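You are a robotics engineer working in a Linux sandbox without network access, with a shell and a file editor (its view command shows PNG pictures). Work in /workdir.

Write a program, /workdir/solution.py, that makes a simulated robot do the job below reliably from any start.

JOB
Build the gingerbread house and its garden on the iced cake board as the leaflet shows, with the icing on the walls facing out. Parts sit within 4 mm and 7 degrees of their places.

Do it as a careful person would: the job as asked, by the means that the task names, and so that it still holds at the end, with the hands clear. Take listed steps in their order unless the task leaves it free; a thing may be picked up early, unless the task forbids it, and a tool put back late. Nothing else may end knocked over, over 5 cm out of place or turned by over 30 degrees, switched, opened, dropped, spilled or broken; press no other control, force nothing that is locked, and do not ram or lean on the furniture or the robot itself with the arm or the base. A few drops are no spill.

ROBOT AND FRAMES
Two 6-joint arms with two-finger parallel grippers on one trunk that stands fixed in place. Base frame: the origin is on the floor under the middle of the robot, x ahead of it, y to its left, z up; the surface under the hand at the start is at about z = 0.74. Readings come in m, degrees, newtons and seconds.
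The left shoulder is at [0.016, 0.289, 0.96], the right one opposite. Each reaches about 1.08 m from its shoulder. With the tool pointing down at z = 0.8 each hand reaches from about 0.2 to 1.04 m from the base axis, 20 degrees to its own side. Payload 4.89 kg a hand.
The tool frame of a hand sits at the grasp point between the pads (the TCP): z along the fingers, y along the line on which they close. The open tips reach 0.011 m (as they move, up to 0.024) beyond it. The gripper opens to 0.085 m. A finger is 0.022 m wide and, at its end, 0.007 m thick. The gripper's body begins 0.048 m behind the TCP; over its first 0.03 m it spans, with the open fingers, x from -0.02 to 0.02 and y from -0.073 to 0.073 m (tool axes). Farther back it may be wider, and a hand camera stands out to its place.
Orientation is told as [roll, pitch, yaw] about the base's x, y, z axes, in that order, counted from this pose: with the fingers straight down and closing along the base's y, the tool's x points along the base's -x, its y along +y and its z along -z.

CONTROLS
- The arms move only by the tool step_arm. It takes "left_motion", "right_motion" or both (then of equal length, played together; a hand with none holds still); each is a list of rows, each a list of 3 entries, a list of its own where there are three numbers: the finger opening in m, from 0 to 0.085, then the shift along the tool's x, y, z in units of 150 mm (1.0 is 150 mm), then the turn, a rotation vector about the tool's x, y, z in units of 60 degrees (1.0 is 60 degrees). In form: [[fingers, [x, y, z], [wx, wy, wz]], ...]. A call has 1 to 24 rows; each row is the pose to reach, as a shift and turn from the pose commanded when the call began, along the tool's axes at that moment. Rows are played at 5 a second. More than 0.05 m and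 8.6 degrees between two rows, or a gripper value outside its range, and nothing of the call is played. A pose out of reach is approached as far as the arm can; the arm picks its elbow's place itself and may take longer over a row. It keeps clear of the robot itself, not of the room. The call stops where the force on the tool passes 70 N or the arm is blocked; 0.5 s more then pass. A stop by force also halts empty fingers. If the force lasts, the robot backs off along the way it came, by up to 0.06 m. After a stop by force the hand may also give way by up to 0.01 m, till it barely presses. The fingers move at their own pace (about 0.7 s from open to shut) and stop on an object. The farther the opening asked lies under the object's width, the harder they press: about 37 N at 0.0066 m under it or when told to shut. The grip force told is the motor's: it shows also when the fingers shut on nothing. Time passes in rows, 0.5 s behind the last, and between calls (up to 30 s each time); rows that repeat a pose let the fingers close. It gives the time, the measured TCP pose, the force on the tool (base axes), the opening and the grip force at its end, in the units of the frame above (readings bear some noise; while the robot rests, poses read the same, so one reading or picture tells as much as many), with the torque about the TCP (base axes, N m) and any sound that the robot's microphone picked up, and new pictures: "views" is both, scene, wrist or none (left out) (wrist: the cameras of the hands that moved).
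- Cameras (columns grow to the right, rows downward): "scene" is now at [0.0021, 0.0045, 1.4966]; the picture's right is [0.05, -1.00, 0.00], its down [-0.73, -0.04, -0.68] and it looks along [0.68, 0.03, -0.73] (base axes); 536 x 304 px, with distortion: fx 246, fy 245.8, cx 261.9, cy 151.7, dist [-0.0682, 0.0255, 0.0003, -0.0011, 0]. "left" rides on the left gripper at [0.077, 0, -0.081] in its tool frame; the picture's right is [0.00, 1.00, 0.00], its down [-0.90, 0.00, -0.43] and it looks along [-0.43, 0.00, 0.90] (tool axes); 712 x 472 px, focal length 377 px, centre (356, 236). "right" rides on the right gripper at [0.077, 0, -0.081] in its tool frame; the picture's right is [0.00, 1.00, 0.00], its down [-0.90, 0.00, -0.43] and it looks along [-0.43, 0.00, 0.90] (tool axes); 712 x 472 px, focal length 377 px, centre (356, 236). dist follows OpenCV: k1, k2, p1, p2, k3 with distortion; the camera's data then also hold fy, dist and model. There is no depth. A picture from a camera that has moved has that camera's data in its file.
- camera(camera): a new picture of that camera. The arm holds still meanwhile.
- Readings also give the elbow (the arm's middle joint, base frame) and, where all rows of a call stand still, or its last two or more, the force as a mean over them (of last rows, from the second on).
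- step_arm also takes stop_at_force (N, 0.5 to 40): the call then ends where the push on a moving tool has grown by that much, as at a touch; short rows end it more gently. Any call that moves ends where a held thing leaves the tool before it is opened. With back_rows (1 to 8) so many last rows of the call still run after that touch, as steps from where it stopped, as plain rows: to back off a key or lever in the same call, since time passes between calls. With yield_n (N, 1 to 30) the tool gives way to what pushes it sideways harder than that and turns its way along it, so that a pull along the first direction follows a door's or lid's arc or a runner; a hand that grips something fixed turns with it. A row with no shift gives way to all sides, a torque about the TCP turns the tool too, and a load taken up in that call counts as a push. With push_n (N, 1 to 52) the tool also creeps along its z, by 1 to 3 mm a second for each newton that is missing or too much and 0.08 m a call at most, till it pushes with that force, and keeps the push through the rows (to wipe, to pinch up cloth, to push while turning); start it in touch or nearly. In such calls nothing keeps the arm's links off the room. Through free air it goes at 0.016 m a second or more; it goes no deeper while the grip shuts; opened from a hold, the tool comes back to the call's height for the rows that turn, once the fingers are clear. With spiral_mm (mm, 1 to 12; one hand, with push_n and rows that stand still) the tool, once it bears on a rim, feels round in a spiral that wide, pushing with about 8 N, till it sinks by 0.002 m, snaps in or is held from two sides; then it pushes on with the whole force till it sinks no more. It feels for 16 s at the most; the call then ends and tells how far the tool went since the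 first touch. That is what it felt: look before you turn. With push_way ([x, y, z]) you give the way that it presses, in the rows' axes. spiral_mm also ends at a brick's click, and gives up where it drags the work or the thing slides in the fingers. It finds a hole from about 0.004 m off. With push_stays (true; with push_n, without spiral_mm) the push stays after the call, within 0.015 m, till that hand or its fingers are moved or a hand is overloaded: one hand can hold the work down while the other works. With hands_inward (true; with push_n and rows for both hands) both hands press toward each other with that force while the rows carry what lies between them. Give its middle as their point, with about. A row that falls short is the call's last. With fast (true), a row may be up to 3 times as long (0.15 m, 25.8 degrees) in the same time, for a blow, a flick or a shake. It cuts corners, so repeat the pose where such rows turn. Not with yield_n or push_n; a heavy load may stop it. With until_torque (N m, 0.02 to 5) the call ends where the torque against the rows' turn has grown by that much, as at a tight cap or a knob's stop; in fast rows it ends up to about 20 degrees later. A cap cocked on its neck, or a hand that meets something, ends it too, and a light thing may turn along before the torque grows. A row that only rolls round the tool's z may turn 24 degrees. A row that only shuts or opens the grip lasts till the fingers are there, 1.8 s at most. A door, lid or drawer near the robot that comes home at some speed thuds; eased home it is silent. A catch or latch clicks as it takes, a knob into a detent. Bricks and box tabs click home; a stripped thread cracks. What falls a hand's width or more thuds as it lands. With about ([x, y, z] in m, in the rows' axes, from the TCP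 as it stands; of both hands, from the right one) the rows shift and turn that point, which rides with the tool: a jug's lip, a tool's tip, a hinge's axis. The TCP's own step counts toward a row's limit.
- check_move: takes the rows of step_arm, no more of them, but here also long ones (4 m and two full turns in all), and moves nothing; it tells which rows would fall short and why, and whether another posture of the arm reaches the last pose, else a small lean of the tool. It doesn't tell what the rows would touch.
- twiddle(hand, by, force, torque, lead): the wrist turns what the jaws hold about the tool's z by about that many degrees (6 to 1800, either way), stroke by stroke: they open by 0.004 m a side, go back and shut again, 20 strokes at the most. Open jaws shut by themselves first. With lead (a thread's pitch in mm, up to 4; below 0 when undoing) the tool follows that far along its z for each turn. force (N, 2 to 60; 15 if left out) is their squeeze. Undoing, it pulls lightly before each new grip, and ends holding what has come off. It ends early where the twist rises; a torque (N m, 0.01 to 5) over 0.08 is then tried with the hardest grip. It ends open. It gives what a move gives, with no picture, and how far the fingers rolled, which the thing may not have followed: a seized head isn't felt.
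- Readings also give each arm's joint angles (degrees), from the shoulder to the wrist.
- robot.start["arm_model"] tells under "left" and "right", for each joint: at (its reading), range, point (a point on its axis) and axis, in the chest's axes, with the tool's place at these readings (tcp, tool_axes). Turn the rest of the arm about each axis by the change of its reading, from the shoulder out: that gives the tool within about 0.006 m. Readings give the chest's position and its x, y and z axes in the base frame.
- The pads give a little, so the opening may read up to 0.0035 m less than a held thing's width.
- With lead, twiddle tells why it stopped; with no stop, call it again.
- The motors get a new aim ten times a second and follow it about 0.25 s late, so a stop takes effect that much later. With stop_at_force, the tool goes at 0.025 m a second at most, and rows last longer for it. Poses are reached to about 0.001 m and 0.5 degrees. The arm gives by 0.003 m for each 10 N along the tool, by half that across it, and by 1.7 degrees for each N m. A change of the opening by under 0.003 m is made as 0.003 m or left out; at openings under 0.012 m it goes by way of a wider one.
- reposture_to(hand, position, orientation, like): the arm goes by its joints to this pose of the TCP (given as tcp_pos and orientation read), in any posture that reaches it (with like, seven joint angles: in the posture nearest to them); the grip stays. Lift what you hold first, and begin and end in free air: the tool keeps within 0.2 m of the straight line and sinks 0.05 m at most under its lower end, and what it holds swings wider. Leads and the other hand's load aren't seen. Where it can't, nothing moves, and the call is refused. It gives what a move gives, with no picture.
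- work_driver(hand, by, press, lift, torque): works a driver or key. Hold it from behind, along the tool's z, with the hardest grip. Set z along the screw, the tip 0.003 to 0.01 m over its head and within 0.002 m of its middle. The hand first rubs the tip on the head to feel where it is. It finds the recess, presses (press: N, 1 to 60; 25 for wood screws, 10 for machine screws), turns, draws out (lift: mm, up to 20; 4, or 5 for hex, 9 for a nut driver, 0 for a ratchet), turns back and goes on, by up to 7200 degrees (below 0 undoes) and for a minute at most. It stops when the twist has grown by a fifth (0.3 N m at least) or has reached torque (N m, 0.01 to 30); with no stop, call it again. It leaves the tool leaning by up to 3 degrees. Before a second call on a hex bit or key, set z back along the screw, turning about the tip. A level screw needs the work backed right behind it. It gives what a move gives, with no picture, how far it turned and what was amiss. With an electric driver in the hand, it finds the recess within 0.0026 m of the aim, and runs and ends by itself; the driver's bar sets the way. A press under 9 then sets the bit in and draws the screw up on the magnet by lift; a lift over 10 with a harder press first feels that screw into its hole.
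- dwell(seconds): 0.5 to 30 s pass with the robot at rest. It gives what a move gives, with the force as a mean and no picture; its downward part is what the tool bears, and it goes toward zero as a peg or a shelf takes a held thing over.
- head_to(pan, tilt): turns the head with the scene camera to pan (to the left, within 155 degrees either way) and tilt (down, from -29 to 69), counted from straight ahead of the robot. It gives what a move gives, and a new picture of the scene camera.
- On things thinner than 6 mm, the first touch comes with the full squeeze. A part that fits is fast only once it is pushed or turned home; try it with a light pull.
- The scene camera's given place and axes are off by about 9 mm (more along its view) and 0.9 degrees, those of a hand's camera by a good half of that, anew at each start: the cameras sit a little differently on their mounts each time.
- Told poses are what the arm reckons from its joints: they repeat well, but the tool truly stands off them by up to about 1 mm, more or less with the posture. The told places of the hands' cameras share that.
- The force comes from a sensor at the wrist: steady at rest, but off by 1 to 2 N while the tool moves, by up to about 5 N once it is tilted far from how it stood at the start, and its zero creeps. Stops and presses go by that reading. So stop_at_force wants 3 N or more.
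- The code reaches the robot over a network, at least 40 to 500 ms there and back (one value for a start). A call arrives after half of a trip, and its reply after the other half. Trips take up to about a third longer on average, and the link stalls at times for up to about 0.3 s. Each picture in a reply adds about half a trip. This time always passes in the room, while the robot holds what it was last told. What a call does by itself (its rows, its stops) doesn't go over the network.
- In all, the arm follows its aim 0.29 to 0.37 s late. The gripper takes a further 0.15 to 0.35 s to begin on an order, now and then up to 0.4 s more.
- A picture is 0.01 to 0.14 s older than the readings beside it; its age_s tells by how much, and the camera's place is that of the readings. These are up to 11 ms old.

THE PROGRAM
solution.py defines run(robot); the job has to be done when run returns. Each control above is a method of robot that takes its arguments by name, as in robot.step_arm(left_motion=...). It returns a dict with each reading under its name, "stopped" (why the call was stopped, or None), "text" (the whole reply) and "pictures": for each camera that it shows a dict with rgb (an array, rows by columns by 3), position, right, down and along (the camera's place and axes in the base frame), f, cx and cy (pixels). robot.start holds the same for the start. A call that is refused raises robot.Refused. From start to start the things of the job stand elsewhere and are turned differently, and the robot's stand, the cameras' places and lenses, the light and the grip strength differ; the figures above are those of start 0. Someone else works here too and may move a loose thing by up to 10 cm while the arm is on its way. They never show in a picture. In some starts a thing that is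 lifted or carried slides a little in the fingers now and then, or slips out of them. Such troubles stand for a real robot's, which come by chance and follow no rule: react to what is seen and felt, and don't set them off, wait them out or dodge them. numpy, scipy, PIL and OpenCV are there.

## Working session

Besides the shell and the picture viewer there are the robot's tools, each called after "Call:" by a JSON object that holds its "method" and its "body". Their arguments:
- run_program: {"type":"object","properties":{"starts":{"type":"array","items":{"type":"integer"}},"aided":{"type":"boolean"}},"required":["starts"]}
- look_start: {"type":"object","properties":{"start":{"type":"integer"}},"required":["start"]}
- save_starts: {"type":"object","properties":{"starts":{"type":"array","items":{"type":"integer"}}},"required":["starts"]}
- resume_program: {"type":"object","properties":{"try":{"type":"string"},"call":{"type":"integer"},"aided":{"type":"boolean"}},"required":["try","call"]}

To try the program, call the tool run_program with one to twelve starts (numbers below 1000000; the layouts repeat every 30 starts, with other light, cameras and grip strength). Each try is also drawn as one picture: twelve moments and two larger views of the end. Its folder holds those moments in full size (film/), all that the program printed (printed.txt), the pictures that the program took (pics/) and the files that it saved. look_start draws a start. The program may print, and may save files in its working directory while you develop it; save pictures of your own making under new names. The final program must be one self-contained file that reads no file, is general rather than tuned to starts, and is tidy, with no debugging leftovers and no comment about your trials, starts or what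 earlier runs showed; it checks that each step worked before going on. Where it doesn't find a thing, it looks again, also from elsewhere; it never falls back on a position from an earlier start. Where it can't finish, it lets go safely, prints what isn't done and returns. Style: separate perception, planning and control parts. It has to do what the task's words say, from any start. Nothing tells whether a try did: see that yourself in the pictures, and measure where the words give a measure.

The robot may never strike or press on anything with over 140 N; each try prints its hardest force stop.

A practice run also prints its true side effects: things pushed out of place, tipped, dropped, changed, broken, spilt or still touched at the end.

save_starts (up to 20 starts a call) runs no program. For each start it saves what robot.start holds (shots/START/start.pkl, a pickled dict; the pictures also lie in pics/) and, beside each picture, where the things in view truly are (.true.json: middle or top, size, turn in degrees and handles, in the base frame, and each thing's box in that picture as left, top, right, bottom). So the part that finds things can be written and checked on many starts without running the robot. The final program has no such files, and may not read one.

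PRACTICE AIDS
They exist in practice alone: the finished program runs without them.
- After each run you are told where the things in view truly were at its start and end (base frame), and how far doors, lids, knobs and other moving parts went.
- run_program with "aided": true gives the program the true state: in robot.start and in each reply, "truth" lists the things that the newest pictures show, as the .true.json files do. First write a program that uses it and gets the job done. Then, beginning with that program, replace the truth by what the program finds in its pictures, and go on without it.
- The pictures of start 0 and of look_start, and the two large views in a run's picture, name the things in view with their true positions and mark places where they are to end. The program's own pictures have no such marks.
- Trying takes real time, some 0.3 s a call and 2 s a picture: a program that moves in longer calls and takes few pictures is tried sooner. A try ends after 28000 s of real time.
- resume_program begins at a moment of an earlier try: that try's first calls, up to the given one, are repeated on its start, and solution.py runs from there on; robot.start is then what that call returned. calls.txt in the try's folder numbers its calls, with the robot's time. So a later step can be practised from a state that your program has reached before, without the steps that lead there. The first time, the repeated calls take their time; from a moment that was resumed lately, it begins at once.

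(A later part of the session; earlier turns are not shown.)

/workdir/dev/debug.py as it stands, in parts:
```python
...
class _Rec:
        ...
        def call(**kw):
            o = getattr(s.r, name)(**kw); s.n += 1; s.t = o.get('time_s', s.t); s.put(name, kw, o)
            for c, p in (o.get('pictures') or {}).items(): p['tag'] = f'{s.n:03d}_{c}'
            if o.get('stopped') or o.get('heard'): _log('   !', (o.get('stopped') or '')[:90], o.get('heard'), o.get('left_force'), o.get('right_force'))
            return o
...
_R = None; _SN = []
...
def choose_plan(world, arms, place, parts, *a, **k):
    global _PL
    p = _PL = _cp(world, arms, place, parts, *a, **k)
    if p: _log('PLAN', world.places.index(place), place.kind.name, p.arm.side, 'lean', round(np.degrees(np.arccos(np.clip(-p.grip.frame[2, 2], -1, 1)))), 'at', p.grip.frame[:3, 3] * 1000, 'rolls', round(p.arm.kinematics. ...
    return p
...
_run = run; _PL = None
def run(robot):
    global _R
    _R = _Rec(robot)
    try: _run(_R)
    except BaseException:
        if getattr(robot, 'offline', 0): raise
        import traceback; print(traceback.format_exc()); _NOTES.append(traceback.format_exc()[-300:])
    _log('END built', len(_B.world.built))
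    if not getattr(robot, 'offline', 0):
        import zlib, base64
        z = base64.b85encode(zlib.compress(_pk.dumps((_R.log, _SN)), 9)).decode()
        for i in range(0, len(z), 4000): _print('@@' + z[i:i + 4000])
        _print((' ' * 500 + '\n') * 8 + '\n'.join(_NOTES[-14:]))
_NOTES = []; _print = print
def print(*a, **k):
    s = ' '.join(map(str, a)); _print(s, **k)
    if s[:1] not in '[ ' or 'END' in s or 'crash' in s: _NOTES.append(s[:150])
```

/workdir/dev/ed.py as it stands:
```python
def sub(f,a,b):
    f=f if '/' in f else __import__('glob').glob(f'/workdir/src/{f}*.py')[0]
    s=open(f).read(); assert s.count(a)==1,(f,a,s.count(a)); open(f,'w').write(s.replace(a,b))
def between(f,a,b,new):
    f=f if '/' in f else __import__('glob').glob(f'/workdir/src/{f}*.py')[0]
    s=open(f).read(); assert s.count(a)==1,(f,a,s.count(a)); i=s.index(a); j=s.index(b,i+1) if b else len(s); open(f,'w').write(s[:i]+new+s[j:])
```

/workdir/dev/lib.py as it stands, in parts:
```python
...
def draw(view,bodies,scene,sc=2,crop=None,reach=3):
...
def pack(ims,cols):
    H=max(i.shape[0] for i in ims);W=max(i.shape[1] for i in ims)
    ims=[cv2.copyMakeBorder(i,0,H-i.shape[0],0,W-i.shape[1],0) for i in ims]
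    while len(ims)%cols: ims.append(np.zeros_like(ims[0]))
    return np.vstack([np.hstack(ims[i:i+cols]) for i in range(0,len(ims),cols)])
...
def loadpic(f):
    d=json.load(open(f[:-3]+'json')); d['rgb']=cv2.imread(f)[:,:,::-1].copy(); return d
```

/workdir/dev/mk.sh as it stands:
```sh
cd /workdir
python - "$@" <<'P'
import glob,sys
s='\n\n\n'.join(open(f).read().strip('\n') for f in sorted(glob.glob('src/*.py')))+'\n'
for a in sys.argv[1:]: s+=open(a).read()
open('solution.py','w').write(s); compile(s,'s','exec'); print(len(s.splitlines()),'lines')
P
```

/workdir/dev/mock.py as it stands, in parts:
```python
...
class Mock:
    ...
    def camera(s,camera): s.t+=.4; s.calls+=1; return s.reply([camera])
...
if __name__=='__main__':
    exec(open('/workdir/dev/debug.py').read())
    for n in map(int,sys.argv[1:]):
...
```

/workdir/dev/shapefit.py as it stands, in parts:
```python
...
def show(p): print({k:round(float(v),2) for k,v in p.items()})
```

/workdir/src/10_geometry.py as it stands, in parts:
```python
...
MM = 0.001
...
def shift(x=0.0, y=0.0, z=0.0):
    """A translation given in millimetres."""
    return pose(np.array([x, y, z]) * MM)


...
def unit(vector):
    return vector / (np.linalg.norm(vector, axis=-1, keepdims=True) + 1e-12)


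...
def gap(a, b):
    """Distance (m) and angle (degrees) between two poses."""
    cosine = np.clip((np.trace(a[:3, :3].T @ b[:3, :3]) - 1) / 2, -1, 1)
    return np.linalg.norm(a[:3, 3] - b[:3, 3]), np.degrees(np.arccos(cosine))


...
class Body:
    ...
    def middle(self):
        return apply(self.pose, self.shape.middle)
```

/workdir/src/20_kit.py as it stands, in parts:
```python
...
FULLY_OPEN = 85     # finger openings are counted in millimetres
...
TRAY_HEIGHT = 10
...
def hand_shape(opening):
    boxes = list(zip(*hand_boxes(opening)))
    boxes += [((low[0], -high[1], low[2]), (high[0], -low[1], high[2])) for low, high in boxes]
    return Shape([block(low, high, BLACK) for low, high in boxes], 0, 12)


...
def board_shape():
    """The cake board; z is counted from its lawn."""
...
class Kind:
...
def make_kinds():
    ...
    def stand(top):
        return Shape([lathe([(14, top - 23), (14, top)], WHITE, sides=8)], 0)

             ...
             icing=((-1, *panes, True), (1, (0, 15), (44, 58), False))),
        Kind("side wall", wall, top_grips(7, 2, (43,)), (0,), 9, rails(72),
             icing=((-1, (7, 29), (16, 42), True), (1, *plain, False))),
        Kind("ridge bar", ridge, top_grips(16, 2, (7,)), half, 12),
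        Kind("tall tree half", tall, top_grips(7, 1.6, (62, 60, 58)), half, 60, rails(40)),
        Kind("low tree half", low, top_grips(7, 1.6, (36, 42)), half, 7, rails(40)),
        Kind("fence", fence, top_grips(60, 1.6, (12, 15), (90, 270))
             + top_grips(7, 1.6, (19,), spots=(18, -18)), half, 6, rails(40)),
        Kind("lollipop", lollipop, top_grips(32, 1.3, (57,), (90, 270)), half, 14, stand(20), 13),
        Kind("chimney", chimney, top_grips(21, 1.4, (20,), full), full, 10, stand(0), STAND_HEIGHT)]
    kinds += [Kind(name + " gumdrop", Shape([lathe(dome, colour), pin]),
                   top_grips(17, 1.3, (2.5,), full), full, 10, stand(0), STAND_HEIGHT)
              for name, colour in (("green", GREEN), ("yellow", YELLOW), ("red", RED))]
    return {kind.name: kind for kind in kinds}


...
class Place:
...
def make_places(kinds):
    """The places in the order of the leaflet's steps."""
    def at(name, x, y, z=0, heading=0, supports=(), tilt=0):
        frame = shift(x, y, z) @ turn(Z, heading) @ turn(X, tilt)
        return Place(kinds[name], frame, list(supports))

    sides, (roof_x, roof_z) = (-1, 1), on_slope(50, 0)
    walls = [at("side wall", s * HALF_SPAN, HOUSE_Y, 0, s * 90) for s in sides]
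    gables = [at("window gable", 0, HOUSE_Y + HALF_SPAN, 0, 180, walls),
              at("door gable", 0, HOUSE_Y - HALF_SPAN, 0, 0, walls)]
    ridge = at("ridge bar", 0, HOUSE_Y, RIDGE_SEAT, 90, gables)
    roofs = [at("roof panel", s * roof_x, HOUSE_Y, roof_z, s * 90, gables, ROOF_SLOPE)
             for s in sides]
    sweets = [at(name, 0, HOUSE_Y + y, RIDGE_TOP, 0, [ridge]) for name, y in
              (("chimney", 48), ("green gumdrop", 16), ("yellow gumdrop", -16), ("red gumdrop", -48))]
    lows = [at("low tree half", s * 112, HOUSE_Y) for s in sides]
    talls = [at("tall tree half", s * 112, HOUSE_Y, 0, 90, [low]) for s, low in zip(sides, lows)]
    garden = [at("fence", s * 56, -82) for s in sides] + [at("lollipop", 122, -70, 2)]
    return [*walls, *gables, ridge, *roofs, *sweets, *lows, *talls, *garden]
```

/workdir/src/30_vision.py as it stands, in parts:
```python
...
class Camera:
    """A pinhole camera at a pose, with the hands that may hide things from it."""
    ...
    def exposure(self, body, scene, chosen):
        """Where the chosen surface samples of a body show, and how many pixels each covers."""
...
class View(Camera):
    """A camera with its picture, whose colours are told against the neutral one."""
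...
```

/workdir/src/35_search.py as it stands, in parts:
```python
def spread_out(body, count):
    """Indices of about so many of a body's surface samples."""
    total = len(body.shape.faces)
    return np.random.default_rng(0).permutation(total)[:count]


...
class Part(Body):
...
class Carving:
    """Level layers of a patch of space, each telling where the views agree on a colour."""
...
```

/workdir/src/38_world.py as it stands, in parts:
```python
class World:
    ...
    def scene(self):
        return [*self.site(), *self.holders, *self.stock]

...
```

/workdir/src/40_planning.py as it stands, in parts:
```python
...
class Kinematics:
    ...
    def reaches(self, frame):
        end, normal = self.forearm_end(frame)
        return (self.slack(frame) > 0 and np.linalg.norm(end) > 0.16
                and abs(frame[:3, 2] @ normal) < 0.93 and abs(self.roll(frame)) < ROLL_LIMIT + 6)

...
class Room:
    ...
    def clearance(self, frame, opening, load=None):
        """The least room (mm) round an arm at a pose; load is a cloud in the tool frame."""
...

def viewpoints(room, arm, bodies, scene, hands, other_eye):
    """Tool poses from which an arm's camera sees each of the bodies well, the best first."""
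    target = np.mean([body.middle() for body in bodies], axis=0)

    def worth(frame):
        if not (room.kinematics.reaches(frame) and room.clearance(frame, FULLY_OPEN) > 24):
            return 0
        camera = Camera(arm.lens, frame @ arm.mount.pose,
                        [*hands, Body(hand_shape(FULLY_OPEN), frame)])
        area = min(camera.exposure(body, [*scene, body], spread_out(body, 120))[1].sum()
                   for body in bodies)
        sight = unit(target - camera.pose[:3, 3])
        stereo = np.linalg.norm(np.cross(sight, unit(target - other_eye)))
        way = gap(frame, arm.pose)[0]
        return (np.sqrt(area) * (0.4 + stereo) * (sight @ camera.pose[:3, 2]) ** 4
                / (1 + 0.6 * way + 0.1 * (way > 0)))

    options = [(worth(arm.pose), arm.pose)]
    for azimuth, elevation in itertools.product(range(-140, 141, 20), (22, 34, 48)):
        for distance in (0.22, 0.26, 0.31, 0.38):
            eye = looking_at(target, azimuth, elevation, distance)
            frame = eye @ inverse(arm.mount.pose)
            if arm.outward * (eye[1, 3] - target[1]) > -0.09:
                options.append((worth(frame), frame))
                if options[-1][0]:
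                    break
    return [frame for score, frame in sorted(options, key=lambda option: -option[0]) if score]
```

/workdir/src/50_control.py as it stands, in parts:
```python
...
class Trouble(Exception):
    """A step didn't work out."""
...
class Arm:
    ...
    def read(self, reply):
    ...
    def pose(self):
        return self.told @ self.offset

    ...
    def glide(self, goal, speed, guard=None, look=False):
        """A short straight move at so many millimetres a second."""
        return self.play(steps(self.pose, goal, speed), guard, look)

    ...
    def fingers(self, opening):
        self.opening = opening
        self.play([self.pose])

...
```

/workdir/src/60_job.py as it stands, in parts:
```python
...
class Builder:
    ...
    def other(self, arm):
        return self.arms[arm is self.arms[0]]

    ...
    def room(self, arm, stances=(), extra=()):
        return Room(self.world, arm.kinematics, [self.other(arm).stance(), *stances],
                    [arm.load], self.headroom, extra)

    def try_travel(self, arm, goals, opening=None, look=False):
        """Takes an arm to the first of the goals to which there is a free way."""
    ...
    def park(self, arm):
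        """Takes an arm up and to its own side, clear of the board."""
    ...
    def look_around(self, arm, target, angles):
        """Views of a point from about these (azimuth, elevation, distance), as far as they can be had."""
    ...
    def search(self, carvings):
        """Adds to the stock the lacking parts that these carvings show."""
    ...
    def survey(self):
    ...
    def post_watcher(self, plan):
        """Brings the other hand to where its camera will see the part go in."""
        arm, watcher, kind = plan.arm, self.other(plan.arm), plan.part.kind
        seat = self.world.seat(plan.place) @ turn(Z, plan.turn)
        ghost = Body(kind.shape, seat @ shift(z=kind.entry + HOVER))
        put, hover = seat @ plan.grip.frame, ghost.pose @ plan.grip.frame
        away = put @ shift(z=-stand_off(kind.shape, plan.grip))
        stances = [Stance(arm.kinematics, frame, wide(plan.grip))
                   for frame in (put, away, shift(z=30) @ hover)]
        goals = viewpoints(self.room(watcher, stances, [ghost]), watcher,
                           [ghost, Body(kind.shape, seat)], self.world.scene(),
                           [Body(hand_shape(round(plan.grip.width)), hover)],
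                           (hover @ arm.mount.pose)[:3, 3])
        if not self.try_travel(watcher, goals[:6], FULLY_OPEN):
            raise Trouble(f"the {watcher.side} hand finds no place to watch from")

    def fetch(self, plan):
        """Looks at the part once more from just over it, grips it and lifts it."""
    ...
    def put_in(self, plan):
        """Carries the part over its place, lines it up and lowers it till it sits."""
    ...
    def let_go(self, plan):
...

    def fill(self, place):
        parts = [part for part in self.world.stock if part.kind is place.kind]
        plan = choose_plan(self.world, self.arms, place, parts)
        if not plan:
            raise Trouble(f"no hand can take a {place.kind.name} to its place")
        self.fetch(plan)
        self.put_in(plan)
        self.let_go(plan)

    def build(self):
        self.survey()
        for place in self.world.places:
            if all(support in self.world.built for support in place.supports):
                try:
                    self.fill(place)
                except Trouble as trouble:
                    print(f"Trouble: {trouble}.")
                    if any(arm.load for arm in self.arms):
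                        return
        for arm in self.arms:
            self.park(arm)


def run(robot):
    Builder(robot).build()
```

```bash
cd /workdir; wc runs/014_start33/printed.txt; tail -n +71 runs/014_start33/printed.txt | cut -c1-190 | grep -v '^ *$' | head -150; ls runs/014_start33/pics | wc -l
```

```text
  141  2616 12823 runs/014_start33/printed.txt
[163 396s c38]    rel [-0.1  0.3 -0.2 -0.3 -0.1 -0.1] slid [-0.1 -0.3 -0.  -0.6  0.  -0.1] agr 0.81 0.62 cov 0.96 board 0.94 0.87 off 0.8 0.4
[166 401s c38]    rel [ 0.  -1.2 -0.3  0.   0.1  0.1] slid [1.3 0.3] agr 0.81 0.69 cov 0.99 board 0.95 0.87 off 0.7 0.3
[166 401s c39] PLAN 7 chimney right lean 0 at [-0. -0. 44.] rolls -57 -50 cost 3.9
[174 422s c39]    pick agr 0.84 cov 0.93 err [ 0.1 -0.5  0.4  0.2 -0.2  0. ]
[175 424s c39]    fingers 19.85 20.5 1.3
[177 428s c39]    fingers 19.85 20.5 2.2
[180 434s c40]    rel [-0.1 -0.3 22.8 -0.2  0.5 -0. ] slid [-0.3  0.2 -0.5 -0.   0.7 -0.3] agr 0.79 0.90 cov 0.92 board 0.93 0.90 off 0.5 0.4
[185 442s c41]    rel [ 0.1  0.   0.2  0.2  0.8 -0. ] slid [-0.2  0.2 -1.1 -0.3  1.3 -0.7] agr 0.75 0.74 cov 0.92 board 0.94 0.91 off 0.6 0.4
[188 447s c42]    rel [ 0.2  0.6 -1.3 -0.3  2.  -0. ] slid [2.1 2.1] agr 0.75 0.64 cov 0.93 board 0.94 0.91 off 0.7 0.6
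[188 447s c42] PLAN 8 green gumdrop right lean 0 at [-0.  -0.  26.5] rolls -21 -19 cost 6.3
[195 461s c43]    pick agr 0.91 cov 0.87 err [-0.3  0.1 -0.2  0.1  0.2 -0.1]
[198 467s c43]    fingers 15.85 16.4 1.7
[201 473s c43]    rel [ 1.  -0.7 22.6  1.  -0.4 -0. ] slid [ 0.9 -0.   0.2 -0.  -1.1 -0. ] agr 0.58 0.81 cov 0.94 board 0.94 0.90 off 0.6 0.5
[206 482s c44]    rel [-0.1  0.4 -0.4 -0.4 -0.1  0. ] slid [ 0.5 -0.   0.5 -0.  -0.6 -0. ] agr 0.33 0.63 cov 0.94 board 0.96 0.90 off 0.8 0.6
[209 487s c45]    rel [-0.4 -0.4  0.3  1.2  1.3  0. ] slid [0.6 1.8] agr 0.90 0.81 cov 0.88 board 0.94 0.89 off 1.0 0.8
[209 487s c46] PLAN 9 yellow gumdrop right lean 0 at [-0.  -0.  26.5] rolls -31 -18 cost 6.0
[214 501s c46]    pick agr 0.91 cov 0.81 err [-0.1  0.1 -0.2 -0.2  0.2  0. ]
[215 503s c46]    fingers 15.85 16.4 2.0
[218 508s c47]    rel [-0.1 -0.5 21.6  0.8 -0.6  0. ] slid [ 1.3  0.  -0.6 -0.1 -1.   0. ] agr 0.72 0.77 cov 0.95 board 0.95 0.94 off 0.5 0.4
[221 514s c48]    rel [ 0.3  0.2 -0.  -0.3  0.2 -0. ] slid [ 0.7  0.   0.1 -0.1 -0.9  0. ] agr 0.58 0.84 cov 0.96 board 0.96 0.94 off 0.5 0.4
[224 520s c49]    rel [ 0.   0.3  0.4 -0.1  0.6  0. ] slid [0.5 0.6] agr 0.86 0.57 cov 0.95 board 0.95 0.93 off 0.4 0.3
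[224 520s c49] PLAN 10 red gumdrop right lean 0 at [-0.  -0.  26.5] rolls -47 -17 cost 6.9
[231 533s c50]    pick agr 0.91 cov 0.83 err [-0.9  0.1  0.7 -0.1  0.3  0.4]
[232 535s c50]    fingers 15.85 16.7 1.0
[234 539s c50]    fingers 15.85 16.4 1.6
[237 545s c50]    rel [-1.4  0.1 21.5 -0.4  0.5  0. ] slid [ 1.1  0.1 -1.1  0.   0.5  0. ] agr 0.70 0.84 cov 0.90 board 0.94 0.90 off 0.5 0.4
[242 554s c51]    rel [ 0.6  0.6 -0.1  0.1 -0.3 -0. ] slid [ 0.9  0.1 -0.9  0.   0.   0. ] agr 0.58 0.69 cov 0.94 board 0.96 0.94 off 0.5 0.4
[245 560s c52]    rel [ 0.6  0.4 -0.   0.6  0.1 -0. ] slid [1.2 0.6] agr 0.84 0.89 cov 0.92 board 0.94 0.90 off 0.5 0.5
[245 560s c53] PLAN 11 low tree half right lean 0 at [ 0. -0. 66.] rolls 91 82 cost 6.4
[252 575s c53]    pick agr 0.86 cov 0.98 err [ 0.2 -0.3 -0.5  0.   0.1 -0.2]
[253 577s c53]    fingers 6.35 6.8 0.2
[255 580s c53]    fingers 6.35 6.8 2.2
[258 586s c54]    rel [-1.  -0.9 18.8 -0.5  0.6 -0. ] slid [-0.  -0.2 -0.9 -0.6 -0.4  0. ] agr 0.90 0.73 cov 0.95 board 0.94 0.91 off 0.4 0.3
[261 592s c55]    rel [ 0.5  0.4  0.2  0.2  0.1 -0. ] slid [ 0.  -0.2 -0.9 -0.4 -0.4 -0. ] agr 0.70 0.85 cov 0.97 board 0.94 0.90 off 0.3 0.3
[264 597s c55]    rel [ 0.3  0.4 -0.2  0.2  0.4 -0.1] slid [0.6 0.5] agr 0.85 0.81 cov 0.94 board 0.94 0.88 off 0.3 0.3
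[264 597s c55] PLAN 12 low tree half right lean 0 at [ 0. -0. 66.] rolls 97 64 cost 8.3
[271 611s c56]    pick agr 0.83 cov 0.98 err [-0.6  0.4 -0.5  0.1  0.4  0.3]
[272 612s c56]    fingers 6.35 6.8 2.4
[276 622s c57]    rel [ 0.7  0.7 20.3  0.   0.   0. ] slid [ 1.1  0.  -0.   0.2 -0.4 -0. ] agr 0.91 0.03 cov 0.52 board 0.96 0.95 off 0.4 0.4
[280 630s c58]    rel [ 0.8  0.4 -0.2 -0.  -0.2  0. ] slid [ 0.9  0.   0.1  0.1 -0.1 -0. ] agr 0.85 0.33 cov 0.52 board 0.94 0.94 off 0.4 0.3
[283 636s c59]    rel [ 0.9  0.7 -0.4  0.3 -0.2 -0.7] slid [1.  0.8] agr 0.91 0.61 cov 0.79 board 0.95 0.93 off 0.4 0.3
[283 636s c60] PLAN 13 tall tree half right lean 0 at [-0.  0. 86.] rolls -90 -8 cost 6.7
[289 654s c60]    pick agr 0.91 cov 0.97 err [-0.1 -0.1 -0.3  0.2 -0.2  0.3]
[290 656s c60]    fingers 6.35 6.8 2.8
[294 666s c61]    rel [-0.1 -0.1 72.6 -0.   0.6  0.2] slid [-0.2  0.1  0.3  0.1  0.8  0. ] agr 0.94 0.90 cov 0.92 board 0.90 0.87 off 0.2 0.5
[298 677s c62]    rel [ 0.1  0.7  0.1  0.1 -0.1 -0.2] slid [-0.2  0.2  0.1 -0.1  0.6 -0.1] agr 0.78 0.91 cov 0.95 board 0.90 0.90 off 0.3 0.5
[301 682s c63]    rel [-0.   1.   0.2  0.3  0.2  0.6] slid [0.6 0.6] agr 0.83 0.93 cov 0.93 board 0.90 0.87 off 0.2 0.4
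[301 682s c63] PLAN 14 tall tree half right lean 0 at [-0.  0. 86.] rolls -83 -27 cost 7.9
[308 697s c64]    pick agr 0.93 cov 0.98 err [-0.1  0.1 -0.2  0.2 -0.   0.1]
[309 699s c64]    fingers 6.35 6.8 2.4
[313 709s c65]    rel [-0.6 -0.9 73.8  0.1  0.1 -0.4] slid [-0.  -0.  -0.1 -0.   0.1  0.1] agr 0.81 0.90 cov 0.91 board 0.93 0.88 off 0.2 0.4
[319 724s c66]    rel [-0.1  0.2  0.2  0.2 -0.  -0.4] slid [ 0.1 -0.1 -0.4 -0.1  0.1  0.1] agr 0.77 0.91 cov 0.97 board 0.92 0.88 off 0.3 0.2
[322 729s c67]    rel [-0.   0.3  0.3  0.  -0.  -0.2] slid [0.2 0.3] agr 0.85 0.85 cov 0.96 board 0.93 0.90 off 0.3 0.4
[322 729s c67] PLAN 15 fence right lean 0 at [-0. -0. 31.] rolls 16 -11 cost 4.9
[327 744s c68]    pick agr 0.84 cov 0.73 err [-0.2 -0.1 -0.2 -0.1  0.2 -0.1]
[333 756s c69]    rel [ 0.1  0.9 18.1  1.  -0.7 -0.6] slid [ 0.1  0.2  0.1  0.6 -1.   0.6] agr 0.47 0.88 cov 0.87 board 0.92 0.30 off 0.1 0.2
[336 762s c70]    rel [ 0.1 -0.2 -0.4 -0.9 -0.1  0. ] slid [ 0.2  0.2 -0.   0.7 -0.2  0.5] agr 0.00 0.74 cov 0.84 board 0.94 0.24 off 0.2 0.4
[339 768s c71]    rel [ 0.   0.2 -0.6  0.9 -0.1  0.1] slid [0.6 1. ] agr 0.76 0.89 cov 0.93 board 0.93 0.67 off 0.3 0.5
[339 768s c71] PLAN 16 fence right lean 0 at [-0. -0. 31.] rolls 14 -19 cost 5.8
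[346 782s c71]    pick agr 0.88 cov 0.79 err [-0.3 -0.4 -0.1 -0.3  0.   0.3]
[350 792s c72]    rel [ 0.8  0.3 17.   1.3 -1.  -0.1] slid [ 0.5  0.2  0.   0.8 -1.3 -0.1] agr 0.85 0.79 cov 0.90 board 0.93 0.41 off 0.3 0.2
[354 798s c73]    rel [ 0.1  0.7 -0.2  0.3 -0.2 -0.2] slid [ 0.4  0.3 -0.2  1.  -1.4  0.1] agr 0.36 0.74 cov 0.92 board 0.93 0.39 off 0.4 0.2
[357 804s c74]    rel [-0.1  0.3 -0.7  0.3  0.4  0.1] slid [0.7 0.5] agr 0.76 0.91 cov 0.91 board 0.94 0.79 off 0.3 0.2
[357 804s c74] PLAN 17 lollipop right lean 0 at [-0.  -0.  80.3] rolls 18 -24 cost 5.5
[364 820s c74]    pick agr 0.92 cov 0.87 err [ 0.5 -0.2  0.2 -0.3 -0.  -0.1]
[365 821s c74]    fingers 30.85 31.6 1.5
[369 831s c75]    rel [-0.1  0.9 25.  -0.6 -0.2 -0.4] slid [-0.7  0.  -0.1 -0.1  0.8  0.3] agr 0.79 0.76 cov 0.85 board 0.95 0.80 off 0.4 0.7
[374 840s c76]    rel [-0.1  1.  -0.5  1.6  0.   0.5] slid [-0.3 -0.  -0.  -0.3 -0.9 -0.1] agr 0.76 0.64 cov 0.75 board 0.94 0.79 off 0.4 0.6
[377 846s c78]    rel [-0.3  0.1 -2.4  1.1 -3.3  0.8] slid [3.7 3.6] agr 0.79 0.73 cov 0.85 board 0.94 0.78 off 0.4 0.7
The lollipop sits 3.7 mm and 4 degrees off.
[379 855s c78] END built 18
290
```

View /workdir/runs/014_start33/film.png

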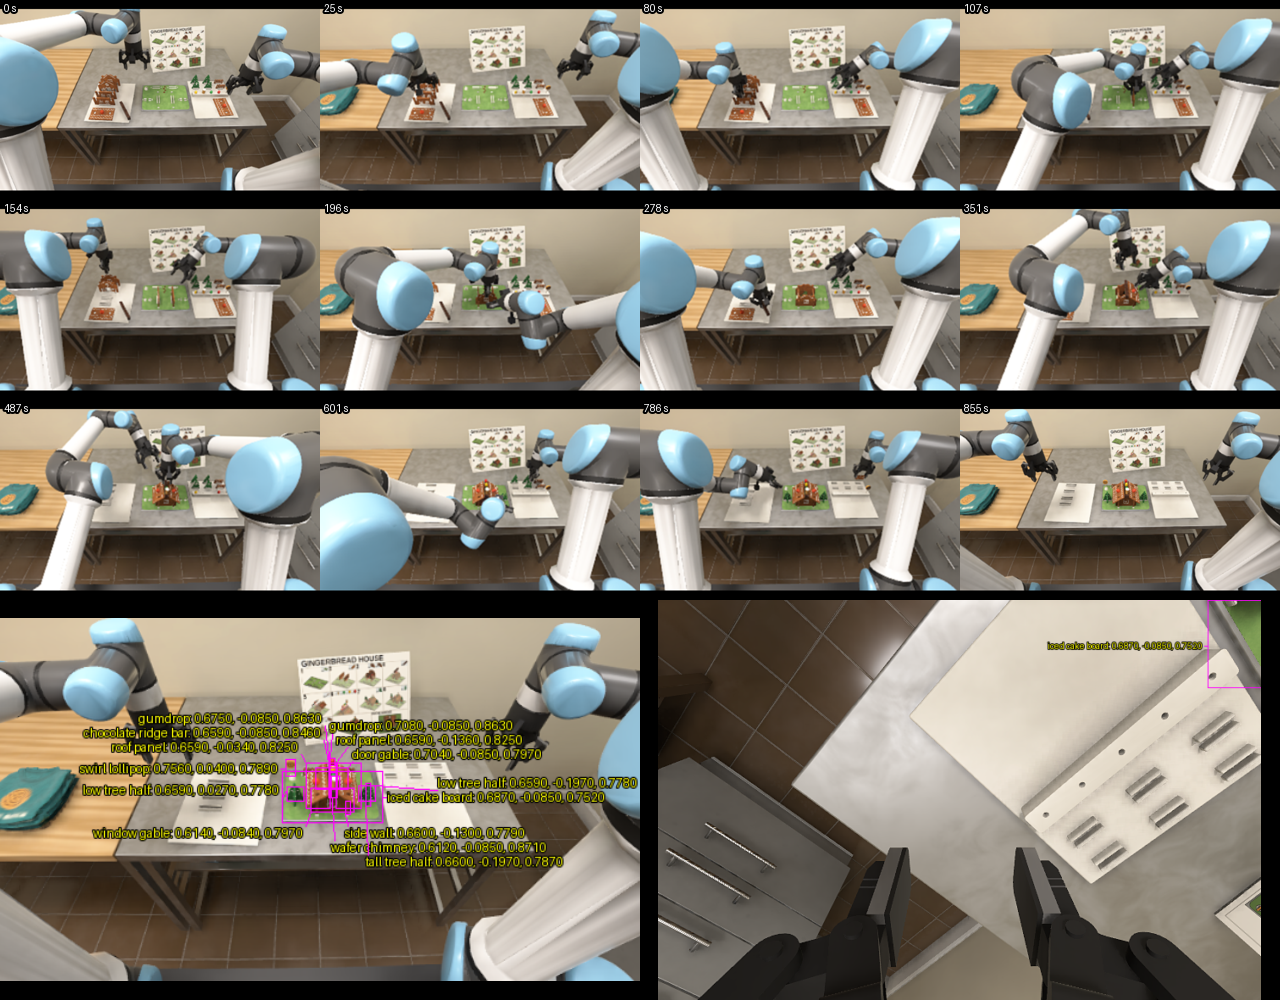

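```bash
cd /workdir; grep -c '@@' runs/014_start33/solution.py; grep -n -B12 -A6 "let go elsewhere" /tmp/m/a.log | cut -c1-200; cat dev/lib.py; cat shots/3/pics/*scene.true.json | head -50
```

```text
1
84-[185 349s c57]    pick agr 0.91 cov 0.96 err [-0.4  0.1  0.1  0.   0.  -0. ]
85-[186 350s c57]    fingers 15.85 16.8 3.5
86-[189 357s c58]    rel [-0.7 -0.8 24.1 -0.5  1.  -0. ] slid [ 1.6  0.2 -1.5 -0.1  1.1  0.6] agr 0.00 0.82 cov 0.99 board 0.99 1.00 off 0.4 0.5
87-[193 363s c59]    rel [ 1.9  0.8 -2.   0.4 -0.5 -0. ] slid [-0.1  0.2  0.4 -0.1  0.4  0.9] agr 0.38 0.79 cov 1.00 board 0.99 1.00 off 0.5 0.6
88-[196 366s c61]    rel [ 0.3  0.4 -0.1 -1.   0.6 -0. ] slid [0.6 1.2] agr 0.88 0.91 cov 0.99 board 0.99 1.00 off 0.5 0.5
89-[196 366s c61] PLAN 11 low tree half left lean 14 at [-3.4  0.  61.9] rolls -64 -98 cost 13.5
90-[202 381s c61]    pick agr 0.96 cov 0.98 err [-0.2  0.   0.2  0.  -0.   0.1]
91-[203 382s c61]    fingers 6.35 6.8 3.5
92-[207 391s c63]    rel [-0.2  0.2 20.4  0.2  0.4 -0. ] slid [-0.4 -0.2  0.7 -0.2  0.3  0. ] agr 0.81 0.73 cov 0.99 board 0.99 0.99 off 1.0 0.7
93-[210 396s c64]    rel [-6.4 -0.4  1.6 -0.4  3.4 -0.2] slid [ 1.6 -0.3 -2.1  0.1  3.7  0.1] agr 0.71 0.00 cov 0.95 board 0.98 0.99 off 1.1 0.8
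94-[212 398s c64]    rel [-1.9 -0.4 12.8 -0.2  1.3  0.1] slid [ 2.1 -0.2 -2.8  0.4  4.9 -0.1] agr 0.76 0.00 cov 0.95 board 0.99 0.99 off 1.1 0.7
95-[216 404s c65]    rel [-1.8 -0.2  0.2 -0.   1.2  0.2] slid [ 2.4 -0.2 -3.4  0.3  6.2 -0.2] agr 0.79 0.00 cov 0.96 board 0.99 0.99 off 1.1 0.8
96:MOCK let go elsewhere low tree half [798.9 193.8 745.2  -4.3  -4.  -98.9]
97-[219 407s c67]    rel [-2.2 -0.3  1.5  0.1  1.6 -0.3] slid [2.1 1.6] agr 0.90 0.00 cov 0.90 board 0.99 0.99 off 1.0 0.8
98-[219 407s c67] PLAN 12 low tree half right lean 0 at [ 0. -0. 66.] rolls 85 61 cost 7.5
99-[224 419s c67]    pick agr 0.93 cov 0.99 err [ 0.   0.1 -0.1 -0.   0.   0. ]
100-[225 421s c67]    fingers 6.35 6.8 3.5
101-[228 427s c68]    rel [ 0.1 -0.4 18.6 -0.8 -0.7  0. ] slid [-1.3 -0.2  1.7 -0.8  0.7 -0.1] agr 0.96 0.78 cov 0.99 board 0.99 0.99 off 0.7 0.8
102-[233 434s c69]    rel [ 0.3  0.2  1.1 -0.1  0.6  0.1] slid [-0.9 -0.3  1.1 -0.9  0.1 -0.1] agr 0.94 0.81 cov 0.99 board 0.99 0.99 off 0.7 0.8
import glob,pickle,time
for f in sorted(glob.glob('/workdir/src/*.py')): exec(compile(open(f).read(),f,'exec'))
np.set_printoptions(precision=2,suppress=True,linewidth=160)
def draw(view,bodies,scene,sc=2,crop=None,reach=3):
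    im=cv2.resize(np.clip(view.rgb[:,:,::-1]*170,0,255).astype(np.uint8),None,fx=sc,fy=sc,interpolation=cv2.INTER_CUBIC)
    for b in bodies:
        o=Outline(view,b,scene); o.match(reach); e=o.errors()
        for p,f,r in zip(o.pixels(),o.found,e):
            c=(255,0,255) if not f else (255,255,0) if abs(r)<0.7 else (0,255,255) if r>0 else (255,0,0)
            cv2.circle(im,tuple(np.round(((p+.5)*sc-.5)*16).astype(int)),20,c,-1,cv2.LINE_AA,4)
    if crop is not None:
        c,w,h=crop; c=np.clip(view.project(c),[w/2,h/2],view.size-[w/2,h/2]); x,y=((c-[w/2,h/2])*sc).astype(int); im=im[y:y+int(h*sc),x:x+int(w*sc)]
    return im
def pack(ims,cols):
    H=max(i.shape[0] for i in ims);W=max(i.shape[1] for i in ims)
    ims=[cv2.copyMakeBorder(i,0,H-i.shape[0],0,W-i.shape[1],0) for i in ims]
    while len(ims)%cols: ims.append(np.zeros_like(ims[0]))
    return np.vstack([np.hstack(ims[i:i+cols]) for i in range(0,len(ims),cols)])
def six(T): return np.r_[T[:3,3]*1000,np.degrees(turn_vector(T[:3,:3]))]
import json
def told(o,h): return pose(o[h+'_tcp_pos'],Rotation.from_euler('xyz',o[h+'_orientation'],degrees=True).as_matrix()@np.diag([-1,1,-1]))
def true_layout(n,K,BS):
    T={}
    for f in glob.glob(f'/workdir/shots/{n%30}/pics/*.true.json'):
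        for t in json.load(open(f))['things']: T[(t['name'],tuple(t['centre']))]=t
    g=lambda nm:[t for t in T.values() if t['name']==nm]
    P=lambda t,z:pose([*t['centre'][:2],z])@turn(Z,t['yaw'])
    board=Body(BS,P(g('iced cake board')[0],.748)); parts=[]
    def add(nm,F): parts.append(Part(K[nm].shape,F,K[nm]))
    for nm in('side wall','door gable','window gable'):
        for t in g(nm): add(nm,P(t,.75))
    for t in g('roof panel'): add('roof panel',P(t,.75)@shift(y=6.4))
    add('ridge bar',P(g('chocolate ridge bar')[0],.75)@turn(Z,90))
    F=P(g('wafer chimney')[0],.75)
    for nm,x,y,z in (('chimney',0,0,23),('yellow gumdrop',-50,0,23),('green gumdrop',50,0,23),('red gumdrop',100,0,23),('lollipop',150,0,3),('low tree half',-35,65,0),('low tree half',50,65,0),('tall tree half',-35,115,0),('tall tree half',50,115,0),('fence',135,65,0),('fence',135,115,0)): add(nm,F@shift(x,y,z))
    return board,parts
def render(cam,bodies,sc=1):
    """z-buffer: returns colour id, body index, shade"""
    W,H=cam.size*sc; dep=np.zeros((H,W),np.float32); col=np.full((H,W),-1,np.int8); own=np.full((H,W),-1,np.int16); sh=np.ones((H,W),np.float32)
    f=cam.focal*sc; c=(cam.centre+.5)*sc-.5; U=((np.arange(W)-c[0])/f).astype(np.float32); Vv=((np.arange(H)-c[1])/f).astype(np.float32)
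    for i,b in enumerate(bodies):
        T=inverse(cam.pose)@b.pose
        for s in b.shape.solids:
            L=apply(T,s.vertices)
            if L[:,2].min()<.01: continue
            F=L[:,:2]/L[:,2:]*f+c
            if F[:,0].max()<0 or F[:,1].max()<0 or F[:,0].min()>W or F[:,1].min()>H: continue
            Nn=s.normal@T[:3,:3].T; d=np.sum(Nn*apply(T,s.anchor),1); up=s.normal@b.pose[2,:3]
            if not hasattr(s,'lps'):
                s.lps=[]
                for k in range(len(d)):
                    e=np.flatnonzero(s.face==k); cut=[j+1 for j in range(len(e)-1) if s.head[e[j]]!=s.tail[e[j+1]]]; s.lps.append(np.split(s.tail[e],cut))
            for k in np.flatnonzero(d<-1e-6):
                P=F[s.lps[k][0]]; x0,y0=np.maximum(np.floor(P.min(0)).astype(int),0); x1,y1=np.minimum(np.ceil(P.max(0)).astype(int)+1,(W,H))
                if x1<=x0 or y1<=y0: continue
                m=np.zeros((y1-y0,x1-x0),np.uint8); cv2.fillPoly(m,[np.round((F[l]-(x0,y0))*16).astype(np.int32) for l in s.lps[k]],1,8,4)
                iz=np.minimum((np.float32(Nn[k,0]/d[k])*U[x0:x1]+np.float32(Nn[k,2]/d[k]))+np.float32(Nn[k,1]/d[k])*Vv[y0:y1,None],np.float32(1/L[s.lps[k][0],2].min()))
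                w=np.s_[y0:y1,x0:x1]; m=(m>0)&(iz>dep[w]); dep[w][m]=iz[m]; col[w][m]=s.colour; own[w][m]=i; sh[w][m]=.78+.22*up[k]
    return col,own,sh
PAL={WHITE:(235,235,235),BLACK:(0,0,0),LAWN:(90,200,140),GINGER:(30,100,190),CHOCOLATE:(160,40,100),AMBER:(255,200,0),GREEN:(0,110,0),RED:(0,0,255),YELLOW:(0,255,255)}
def labels(v): return np.clip(sum(v.mask(c)[:,:,None]*np.array(p) for c,p in PAL.items())/(1e-3+sum(v.mask(c) for c in PAL))[:,:,None],0,255).astype(np.uint8)
NOM=squared(pose([.077,0,-.081],np.array([[0,1,0],[-.9026,0,-.4305],[-.4305,0,.9026]]).T))
def loadpic(f):
    d=json.load(open(f[:-3]+'json')); d['rgb']=cv2.imread(f)[:,:,::-1].copy(); return d
{"time_s": 0.0, "things": [{"name": "iced cake board", "centre": [0.687, -0.085, 0.752], "size": [0.3, 0.22, 0.024], "yaw": 90.0, "tilt": 0, "foot_top_z": [0.74, 0.764], "box": [231, 134, 294, 172]}, {"name": "side wall", "centre": [0.623, 0.286, 0.781], "size": [0.124, 0.007, 0.062], "yaw": -93.0, "tilt": 0, "foot_top_z": [0.75, 0.812], "box": [169, 158, 199, 169]}, {"name": "side wall", "centre": [0.673, 0.284, 0.781], "size": [0.124, 0.007, 0.062], "yaw": -93.0, "tilt": 0, "foot_top_z": [0.75, 0.812], "box": [171, 150, 200, 159]}, {"name": "door gable", "centre": [0.733, 0.281, 0.799], "size": [0.124, 0.007, 0.098], "yaw": -93.0, "tilt": 0, "foot_top_z": [0.75, 0.848], "box": [175, 137, 202, 151]}, {"name": "window gable", "centre": [0.793, 0.278, 0.799], "size": [0.124, 0.007, 0.098], "yaw": -93.0, "tilt": 0, "foot_top_z": [0.75, 0.848], "box": [177, 128, 204, 142]}, {"name": "roof panel", "centre": [0.55, 0.29, 0.761], "size": [0.136, 0.085, 0.022], "yaw": -93.0, "tilt": 0, "foot_top_z": [0.75, 0.772], "box": [166, 171, 200, 189]}, {"name": "roof panel", "centre": [0.596, -0.435, 0.761], "size": [0.136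, 0.085, 0.022], "yaw": -176.0, "tilt": 0, "foot_top_z": [0.75, 0.772], "box": [319, 146, 346, 169]}, {"name": "chocolate ridge bar", "centre": [0.567, 0.158, 0.763], "size": [0.016, 0.132, 0.026], "yaw": -62.0, "tilt": 0, "foot_top_z": [0.75, 0.776], "box": [204, 161, 221, 185]}, {"name": "gumdrop", "centre": [0.695, -0.43, 0.777], "size": [0.017, 0.017, 0.028], "yaw": -90.0, "tilt": 0, "foot_top_z": [0.762, 0.791]}, {"name": "gumdrop", "centre": [0.695, -0.28, 0.777], "size": [0.017, 0.017, 0.028], "yaw": -90.0, "tilt": 0, "foot_top_z": [0.762, 0.791]}, {"name": "gumdrop", "centre": [0.695, -0.38, 0.777], "size": [0.017, 0.017, 0.028], "yaw": -90.0, "tilt": 0, "foot_top_z": [0.762, 0.791]}, {"name": "wafer chimney", "centre": [0.695, -0.33, 0.785], "size": [0.021, 0.021, 0.046], "yaw": -90.0, "tilt": 0, "foot_top_z": [0.762, 0.808], "box": [306, 137, 310, 143]}, {"name": "swirl lollipop", "centre": [0.696, -0.48, 0.794], "size": [0.032, 0.008, 0.082], "yaw": -90.0, "tilt": 2, "foot_top_z": [0.753, 0.835], "box": [333, 130, 340, 140]}, {"name": "low tree half", "centre": [0.76, -0.295, 0.78], "size": [0.052, 0.007, 0.06], "yaw": -90.0, "tilt": 0, "foot_top_z": [0.75, 0.81], "box": [292, 129, 302, 138]}, {"name": "tall tree half", "centre": [0.81, -0.295, 0.789], "size": [0.052, 0.007, 0.078], "yaw": -90.0, "tilt": 0, "foot_top_z": [0.75, 0.828], "box": [291, 120, 299, 132]}, {"name": "low tree half", "centre": [0.76, -0.38, 0.78], "size": [0.052, 0.007, 0.06], "yaw": -90.0, "tilt": 0, "foot_top_z": [0.75, 0.81], "box": [307, 127, 317, 137]}]}
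```

```bash
cd /workdir; export OMP_NUM_THREADS=1 OPENBLAS_NUM_THREADS=1; python - <<'E'
exec(open('dev/ed.py').read())
sub('20','at("lollipop", 122, -70, 2)','at("lollipop", 122, -70)')
sub('20','half, 14, stand(20), 13)','half, 16, stand(20), 13)')
between('40','def viewpoints(','    options = [(worth','''def viewpoints(room, arm, stages, scene, other_eye):
    """Tool poses, the best first, from which a camera sees each stage (part, hand) well."""
    target = np.mean([part.middle() for part, _ in stages], axis=0)

    def worth(frame):
        if not (room.kinematics.reaches(frame) and room.clearance(frame, FULLY_OPEN) > 24):
            return 0
        eye, own_hand = frame @ arm.mount.pose, Body(hand_shape(FULLY_OPEN), frame)
        area = min(Camera(arm.lens, eye, [hand, own_hand])
                   .exposure(part, [*scene, part], spread_out(part, 120))[1].sum()
                   for part, hand in stages)
        sight = unit(target - eye[:3, 3])
        stereo = np.linalg.norm(np.cross(sight, unit(target - other_eye)))
        way = gap(frame, arm.pose)[0]
        return (np.sqrt(area) * (0.4 + stereo) * (sight @ eye[:3, 2]) ** 4
                / (1 + 0.6 * way + 0.1 * (way > 0)))

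''')
between('60','        goals = viewpoints(','        if not self.try_travel(watcher','''        hand = hand_shape(round(plan.grip.width))
        stages = [(ghost, Body(hand, hover)), (Body(kind.shape, seat), Body(hand, put))]
        goals = viewpoints(self.room(watcher, stances, [ghost]), watcher, stages,
                           self.world.scene(), (hover @ arm.mount.pose)[:3, 3])
''')
between('60','    def fill(self','def run(','''    def fill(self, place):
        world = self.world
        for _ in range(3):
            parts = [part for part in world.stock if part.kind is place.kind]
            plan = choose_plan(world, self.arms, place, parts)
            if not plan:
                raise Trouble(f"no hand can take a {place.kind.name} to its place")
            try:
                self.fetch(plan)
                self.put_in(plan)
                self.let_go(plan)
                return
            except Trouble as trouble:
                print(f"Trouble: {trouble}.")
                if plan.arm.load:
                    raise
                centre = plan.part.middle() * (1, 1, 0) + (world.table_z + 0.03) * Z
                self.headroom = 125
                plan.arm.fingers(FULLY_OPEN)
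                plan.arm.glide(shift(z=max(1, 150 - (plan.arm.pose[2, 3] - world.table_z) / MM + 30)) @ plan.arm.pose, 100)
                self.park(self.other(plan.arm))
                angles = [(azimuth * plan.arm.outward, elevation, 0.33)
                          for azimuth, elevation in ((-65, 55), (-15, 72), (10, 48), (55, 55))]
                carving = Carving(self.look_around(plan.arm, centre, angles), centre, 0.26)
                world.stock.remove(plan.part)
                self.search([carving])
                self.headroom = TRAY_HEIGHT

    def build(self):
        self.survey()
        for place in self.world.places:
            if all(support in self.world.built for support in place.supports):
                try:
                    self.fill(place)
                except Trouble as trouble:
                    print(f"Trouble: {trouble}.")
                    if any(arm.load for arm in self.arms):
                        return
        for arm in self.arms:
            self.park(arm)


''')
s=open('dev/debug.py').read().replace("getattr(robot, 'offline', 0)","(type(robot).__name__ == 'Mock')").replace("_print((' ' * 500 + '\\n') * 8 + '\\n'.join(_NOTES[-14:]))","_print((' ' * 500 + '\\n') * 8 + '\\n'.join(_NOTES[-14:]), flush=True)")
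s+='''    if s.startswith('Trouble') and type(_R.r).__name__ != 'Mock':
        for c in ('left', 'right', 'scene'): _R.camera(camera=c)
'''
open('dev/debug.py','w').write(s)
E
python dev/mock.py 5 > /tmp/m/b.log; grep -E "MOCK|Trouble|Traceback|sits" /tmp/m/b.log; sh dev/mk.sh dev/debug.py
nohup python dev/mock.py 10 12 13 14 15 16 17 18 19 20 21 22 23 24 25 26 27 28 0 1 > /tmp/m/c.log 2>&1 &
```

```text
MOCK let go elsewhere low tree half [799.  194.6 745.2  -3.7  -3.6 -99. ]
MOCK 5 placed 17 maxerr [1.5 2.5 1.7 3.5 3.9 0.6] sim 615 pics 154 calls 325 hits [] real 98
1854 lines
```

```bash
cd /workdir; export OMP_NUM_THREADS=1 OPENBLAS_NUM_THREADS=1; cp /tmp/mock.pkl /tmp/mock5.pkl; grep -A9 "PLAN 11" /tmp/m/b.log | cut -c1-200
cat > dev/show.py <<'E'
"""python dev/show.py RUN|mock.pkl call [call..] : overlays of snapshots"""
import sys,zlib,base64,os
exec(open('/workdir/dev/lib.py').read())
K=make_kinds(); BS=board_shape()
def load(src):
    if src.endswith('.pkl'):
        store,SN=pickle.load(open(src,'rb'))
        return None,SN,lambda tag:dict(rgb=cv2.imdecode(store[tag],1)[:,:,::-1],f=376.8,cx=356.,cy=236.)
    d=glob.glob(f'/workdir/runs/{src}*')[0]
    z=''.join(l[2:].strip() for l in open(d+'/printed.txt') if l.startswith('@@'))
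    log,SN=pickle.loads(zlib.decompress(base64.b85decode(z)))
    files={c:sorted(glob.glob(f'{d}/pics/*_{c}.png'),key=lambda f:int(os.path.basename(f).split('_')[0])) for c in('left','right','scene')}; m={}
    for n,name,kw,o in log:
        for c in o['pictures']:
            if files[c]: m[f'{n:03d}_{c}']=files[c].pop(0)
    get=lambda tag:loadpic(m[tag]); get.files=m
    return log,SN,get
def rebuild(ent,get):
    label,vs,bp,parts,holders=ent
    board=Body(BS,bp); ps=[Part(K[n].shape,p,K[n]) for n,p,s in parts]; hs=[Body(K[n].holder,p) for n,p in holders]
    views=[View(get(t),p,ne,[Body(hand_shape(o),q) for o,q in hands]) for t,p,ne,hands in vs]
    for p,(n,_,s) in zip(ps,parts): p.state=s
    for v,e in zip(views,vs): v.tag=e[0]
    return views,board,ps,hs
if __name__=='__main__':
    log,SN,get=load(sys.argv[1]); ims=[]; sc=float(os.environ.get('SC',1)); crop=os.environ.get('CROP')
    for want in map(int,sys.argv[2:]):
        ent=min((e for e in SN if e[1]),key=lambda e:abs(max(int(v[0].split('_')[0]) for v in e[1])-want))
        views,board,ps,hs=rebuild(ent,get); print(ent[0],[v.tag for v in views])
        f=[p for p in ps if p.state=='held'] or [p for p in ps if p.state=='built'][-1:] or [board]
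        for v in views: ims.append(draw(v,[] if os.environ.get('RAW') else [board]+ps,[board]+ps+hs,sc,(f[0].middle(),*map(int,crop.split(','))) if crop else None))
    cv2.imwrite('/workdir/v/a.png',pack(ims,int(os.environ.get('COLS',2))))
E
rm -f v/a.png; python dev/show.py /tmp/mock5.pkl $(grep -A9 "PLAN 11" /tmp/m/b.log | grep rel | head -2 | sed 's/\[\([0-9]*\).*/\1/')
```

```text
[197 372s c63] PLAN 11 low tree half left lean 14 at [-3.4  0.  61.9] rolls -64 -98 cost 13.5
[203 387s c64]    pick agr 0.95 cov 0.98 err [ 0.   0.2 -0.   0.1  0.   0. ]
[204 388s c64]    fingers 6.35 6.8 3.5
[208 397s c65]    rel [-0.4 -0.4 20.2 -0.1  0.1  0.1] slid [-0.1 -0.1  0.7  0.1 -0.  -0. ] agr 0.94 0.65 cov 0.99 board 0.99 0.99 off 1.0 0.7
[211 402s c66]    rel [-6.7 -0.4  2.1 -0.1  3.6 -0.1] slid [ 1.9 -0.2 -2.2  0.3  3.6  0.1] agr 0.71 0.00 cov 0.95 board 0.98 0.99 off 1.1 0.7
[213 404s c67]    rel [-1.6 -0.  12.3 -0.1  0.8  0.1] slid [ 2.3 -0.1 -2.8  0.4  4.4 -0.1] agr 0.76 0.00 cov 0.95 board 0.98 0.99 off 1.1 0.7
[217 410s c68]    rel [-2.  -0.2  0.3  0.1  1.3  0.2] slid [ 2.4 -0.2 -3.3  0.3  5.7 -0.2] agr 0.79 0.00 cov 0.96 board 0.99 0.99 off 1.1 0.7
MOCK let go elsewhere low tree half [799.  194.6 745.2  -3.7  -3.6 -99. ]
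[220 413s c69]    rel [-2.5 -0.4  1.7  0.1  1.6 -0.3] slid [2.4 1.6] agr 0.89 0.03 cov 0.89 board 0.99 0.99 off 1.0 0.7
[220 413s c69] PLAN 12 low tree half right lean 0 at [ 0. -0. 66.] rolls 85 61 cost 7.5
measure low tree half ['207_left', '208_right']
measure low tree half ['210_left', '211_right']
```

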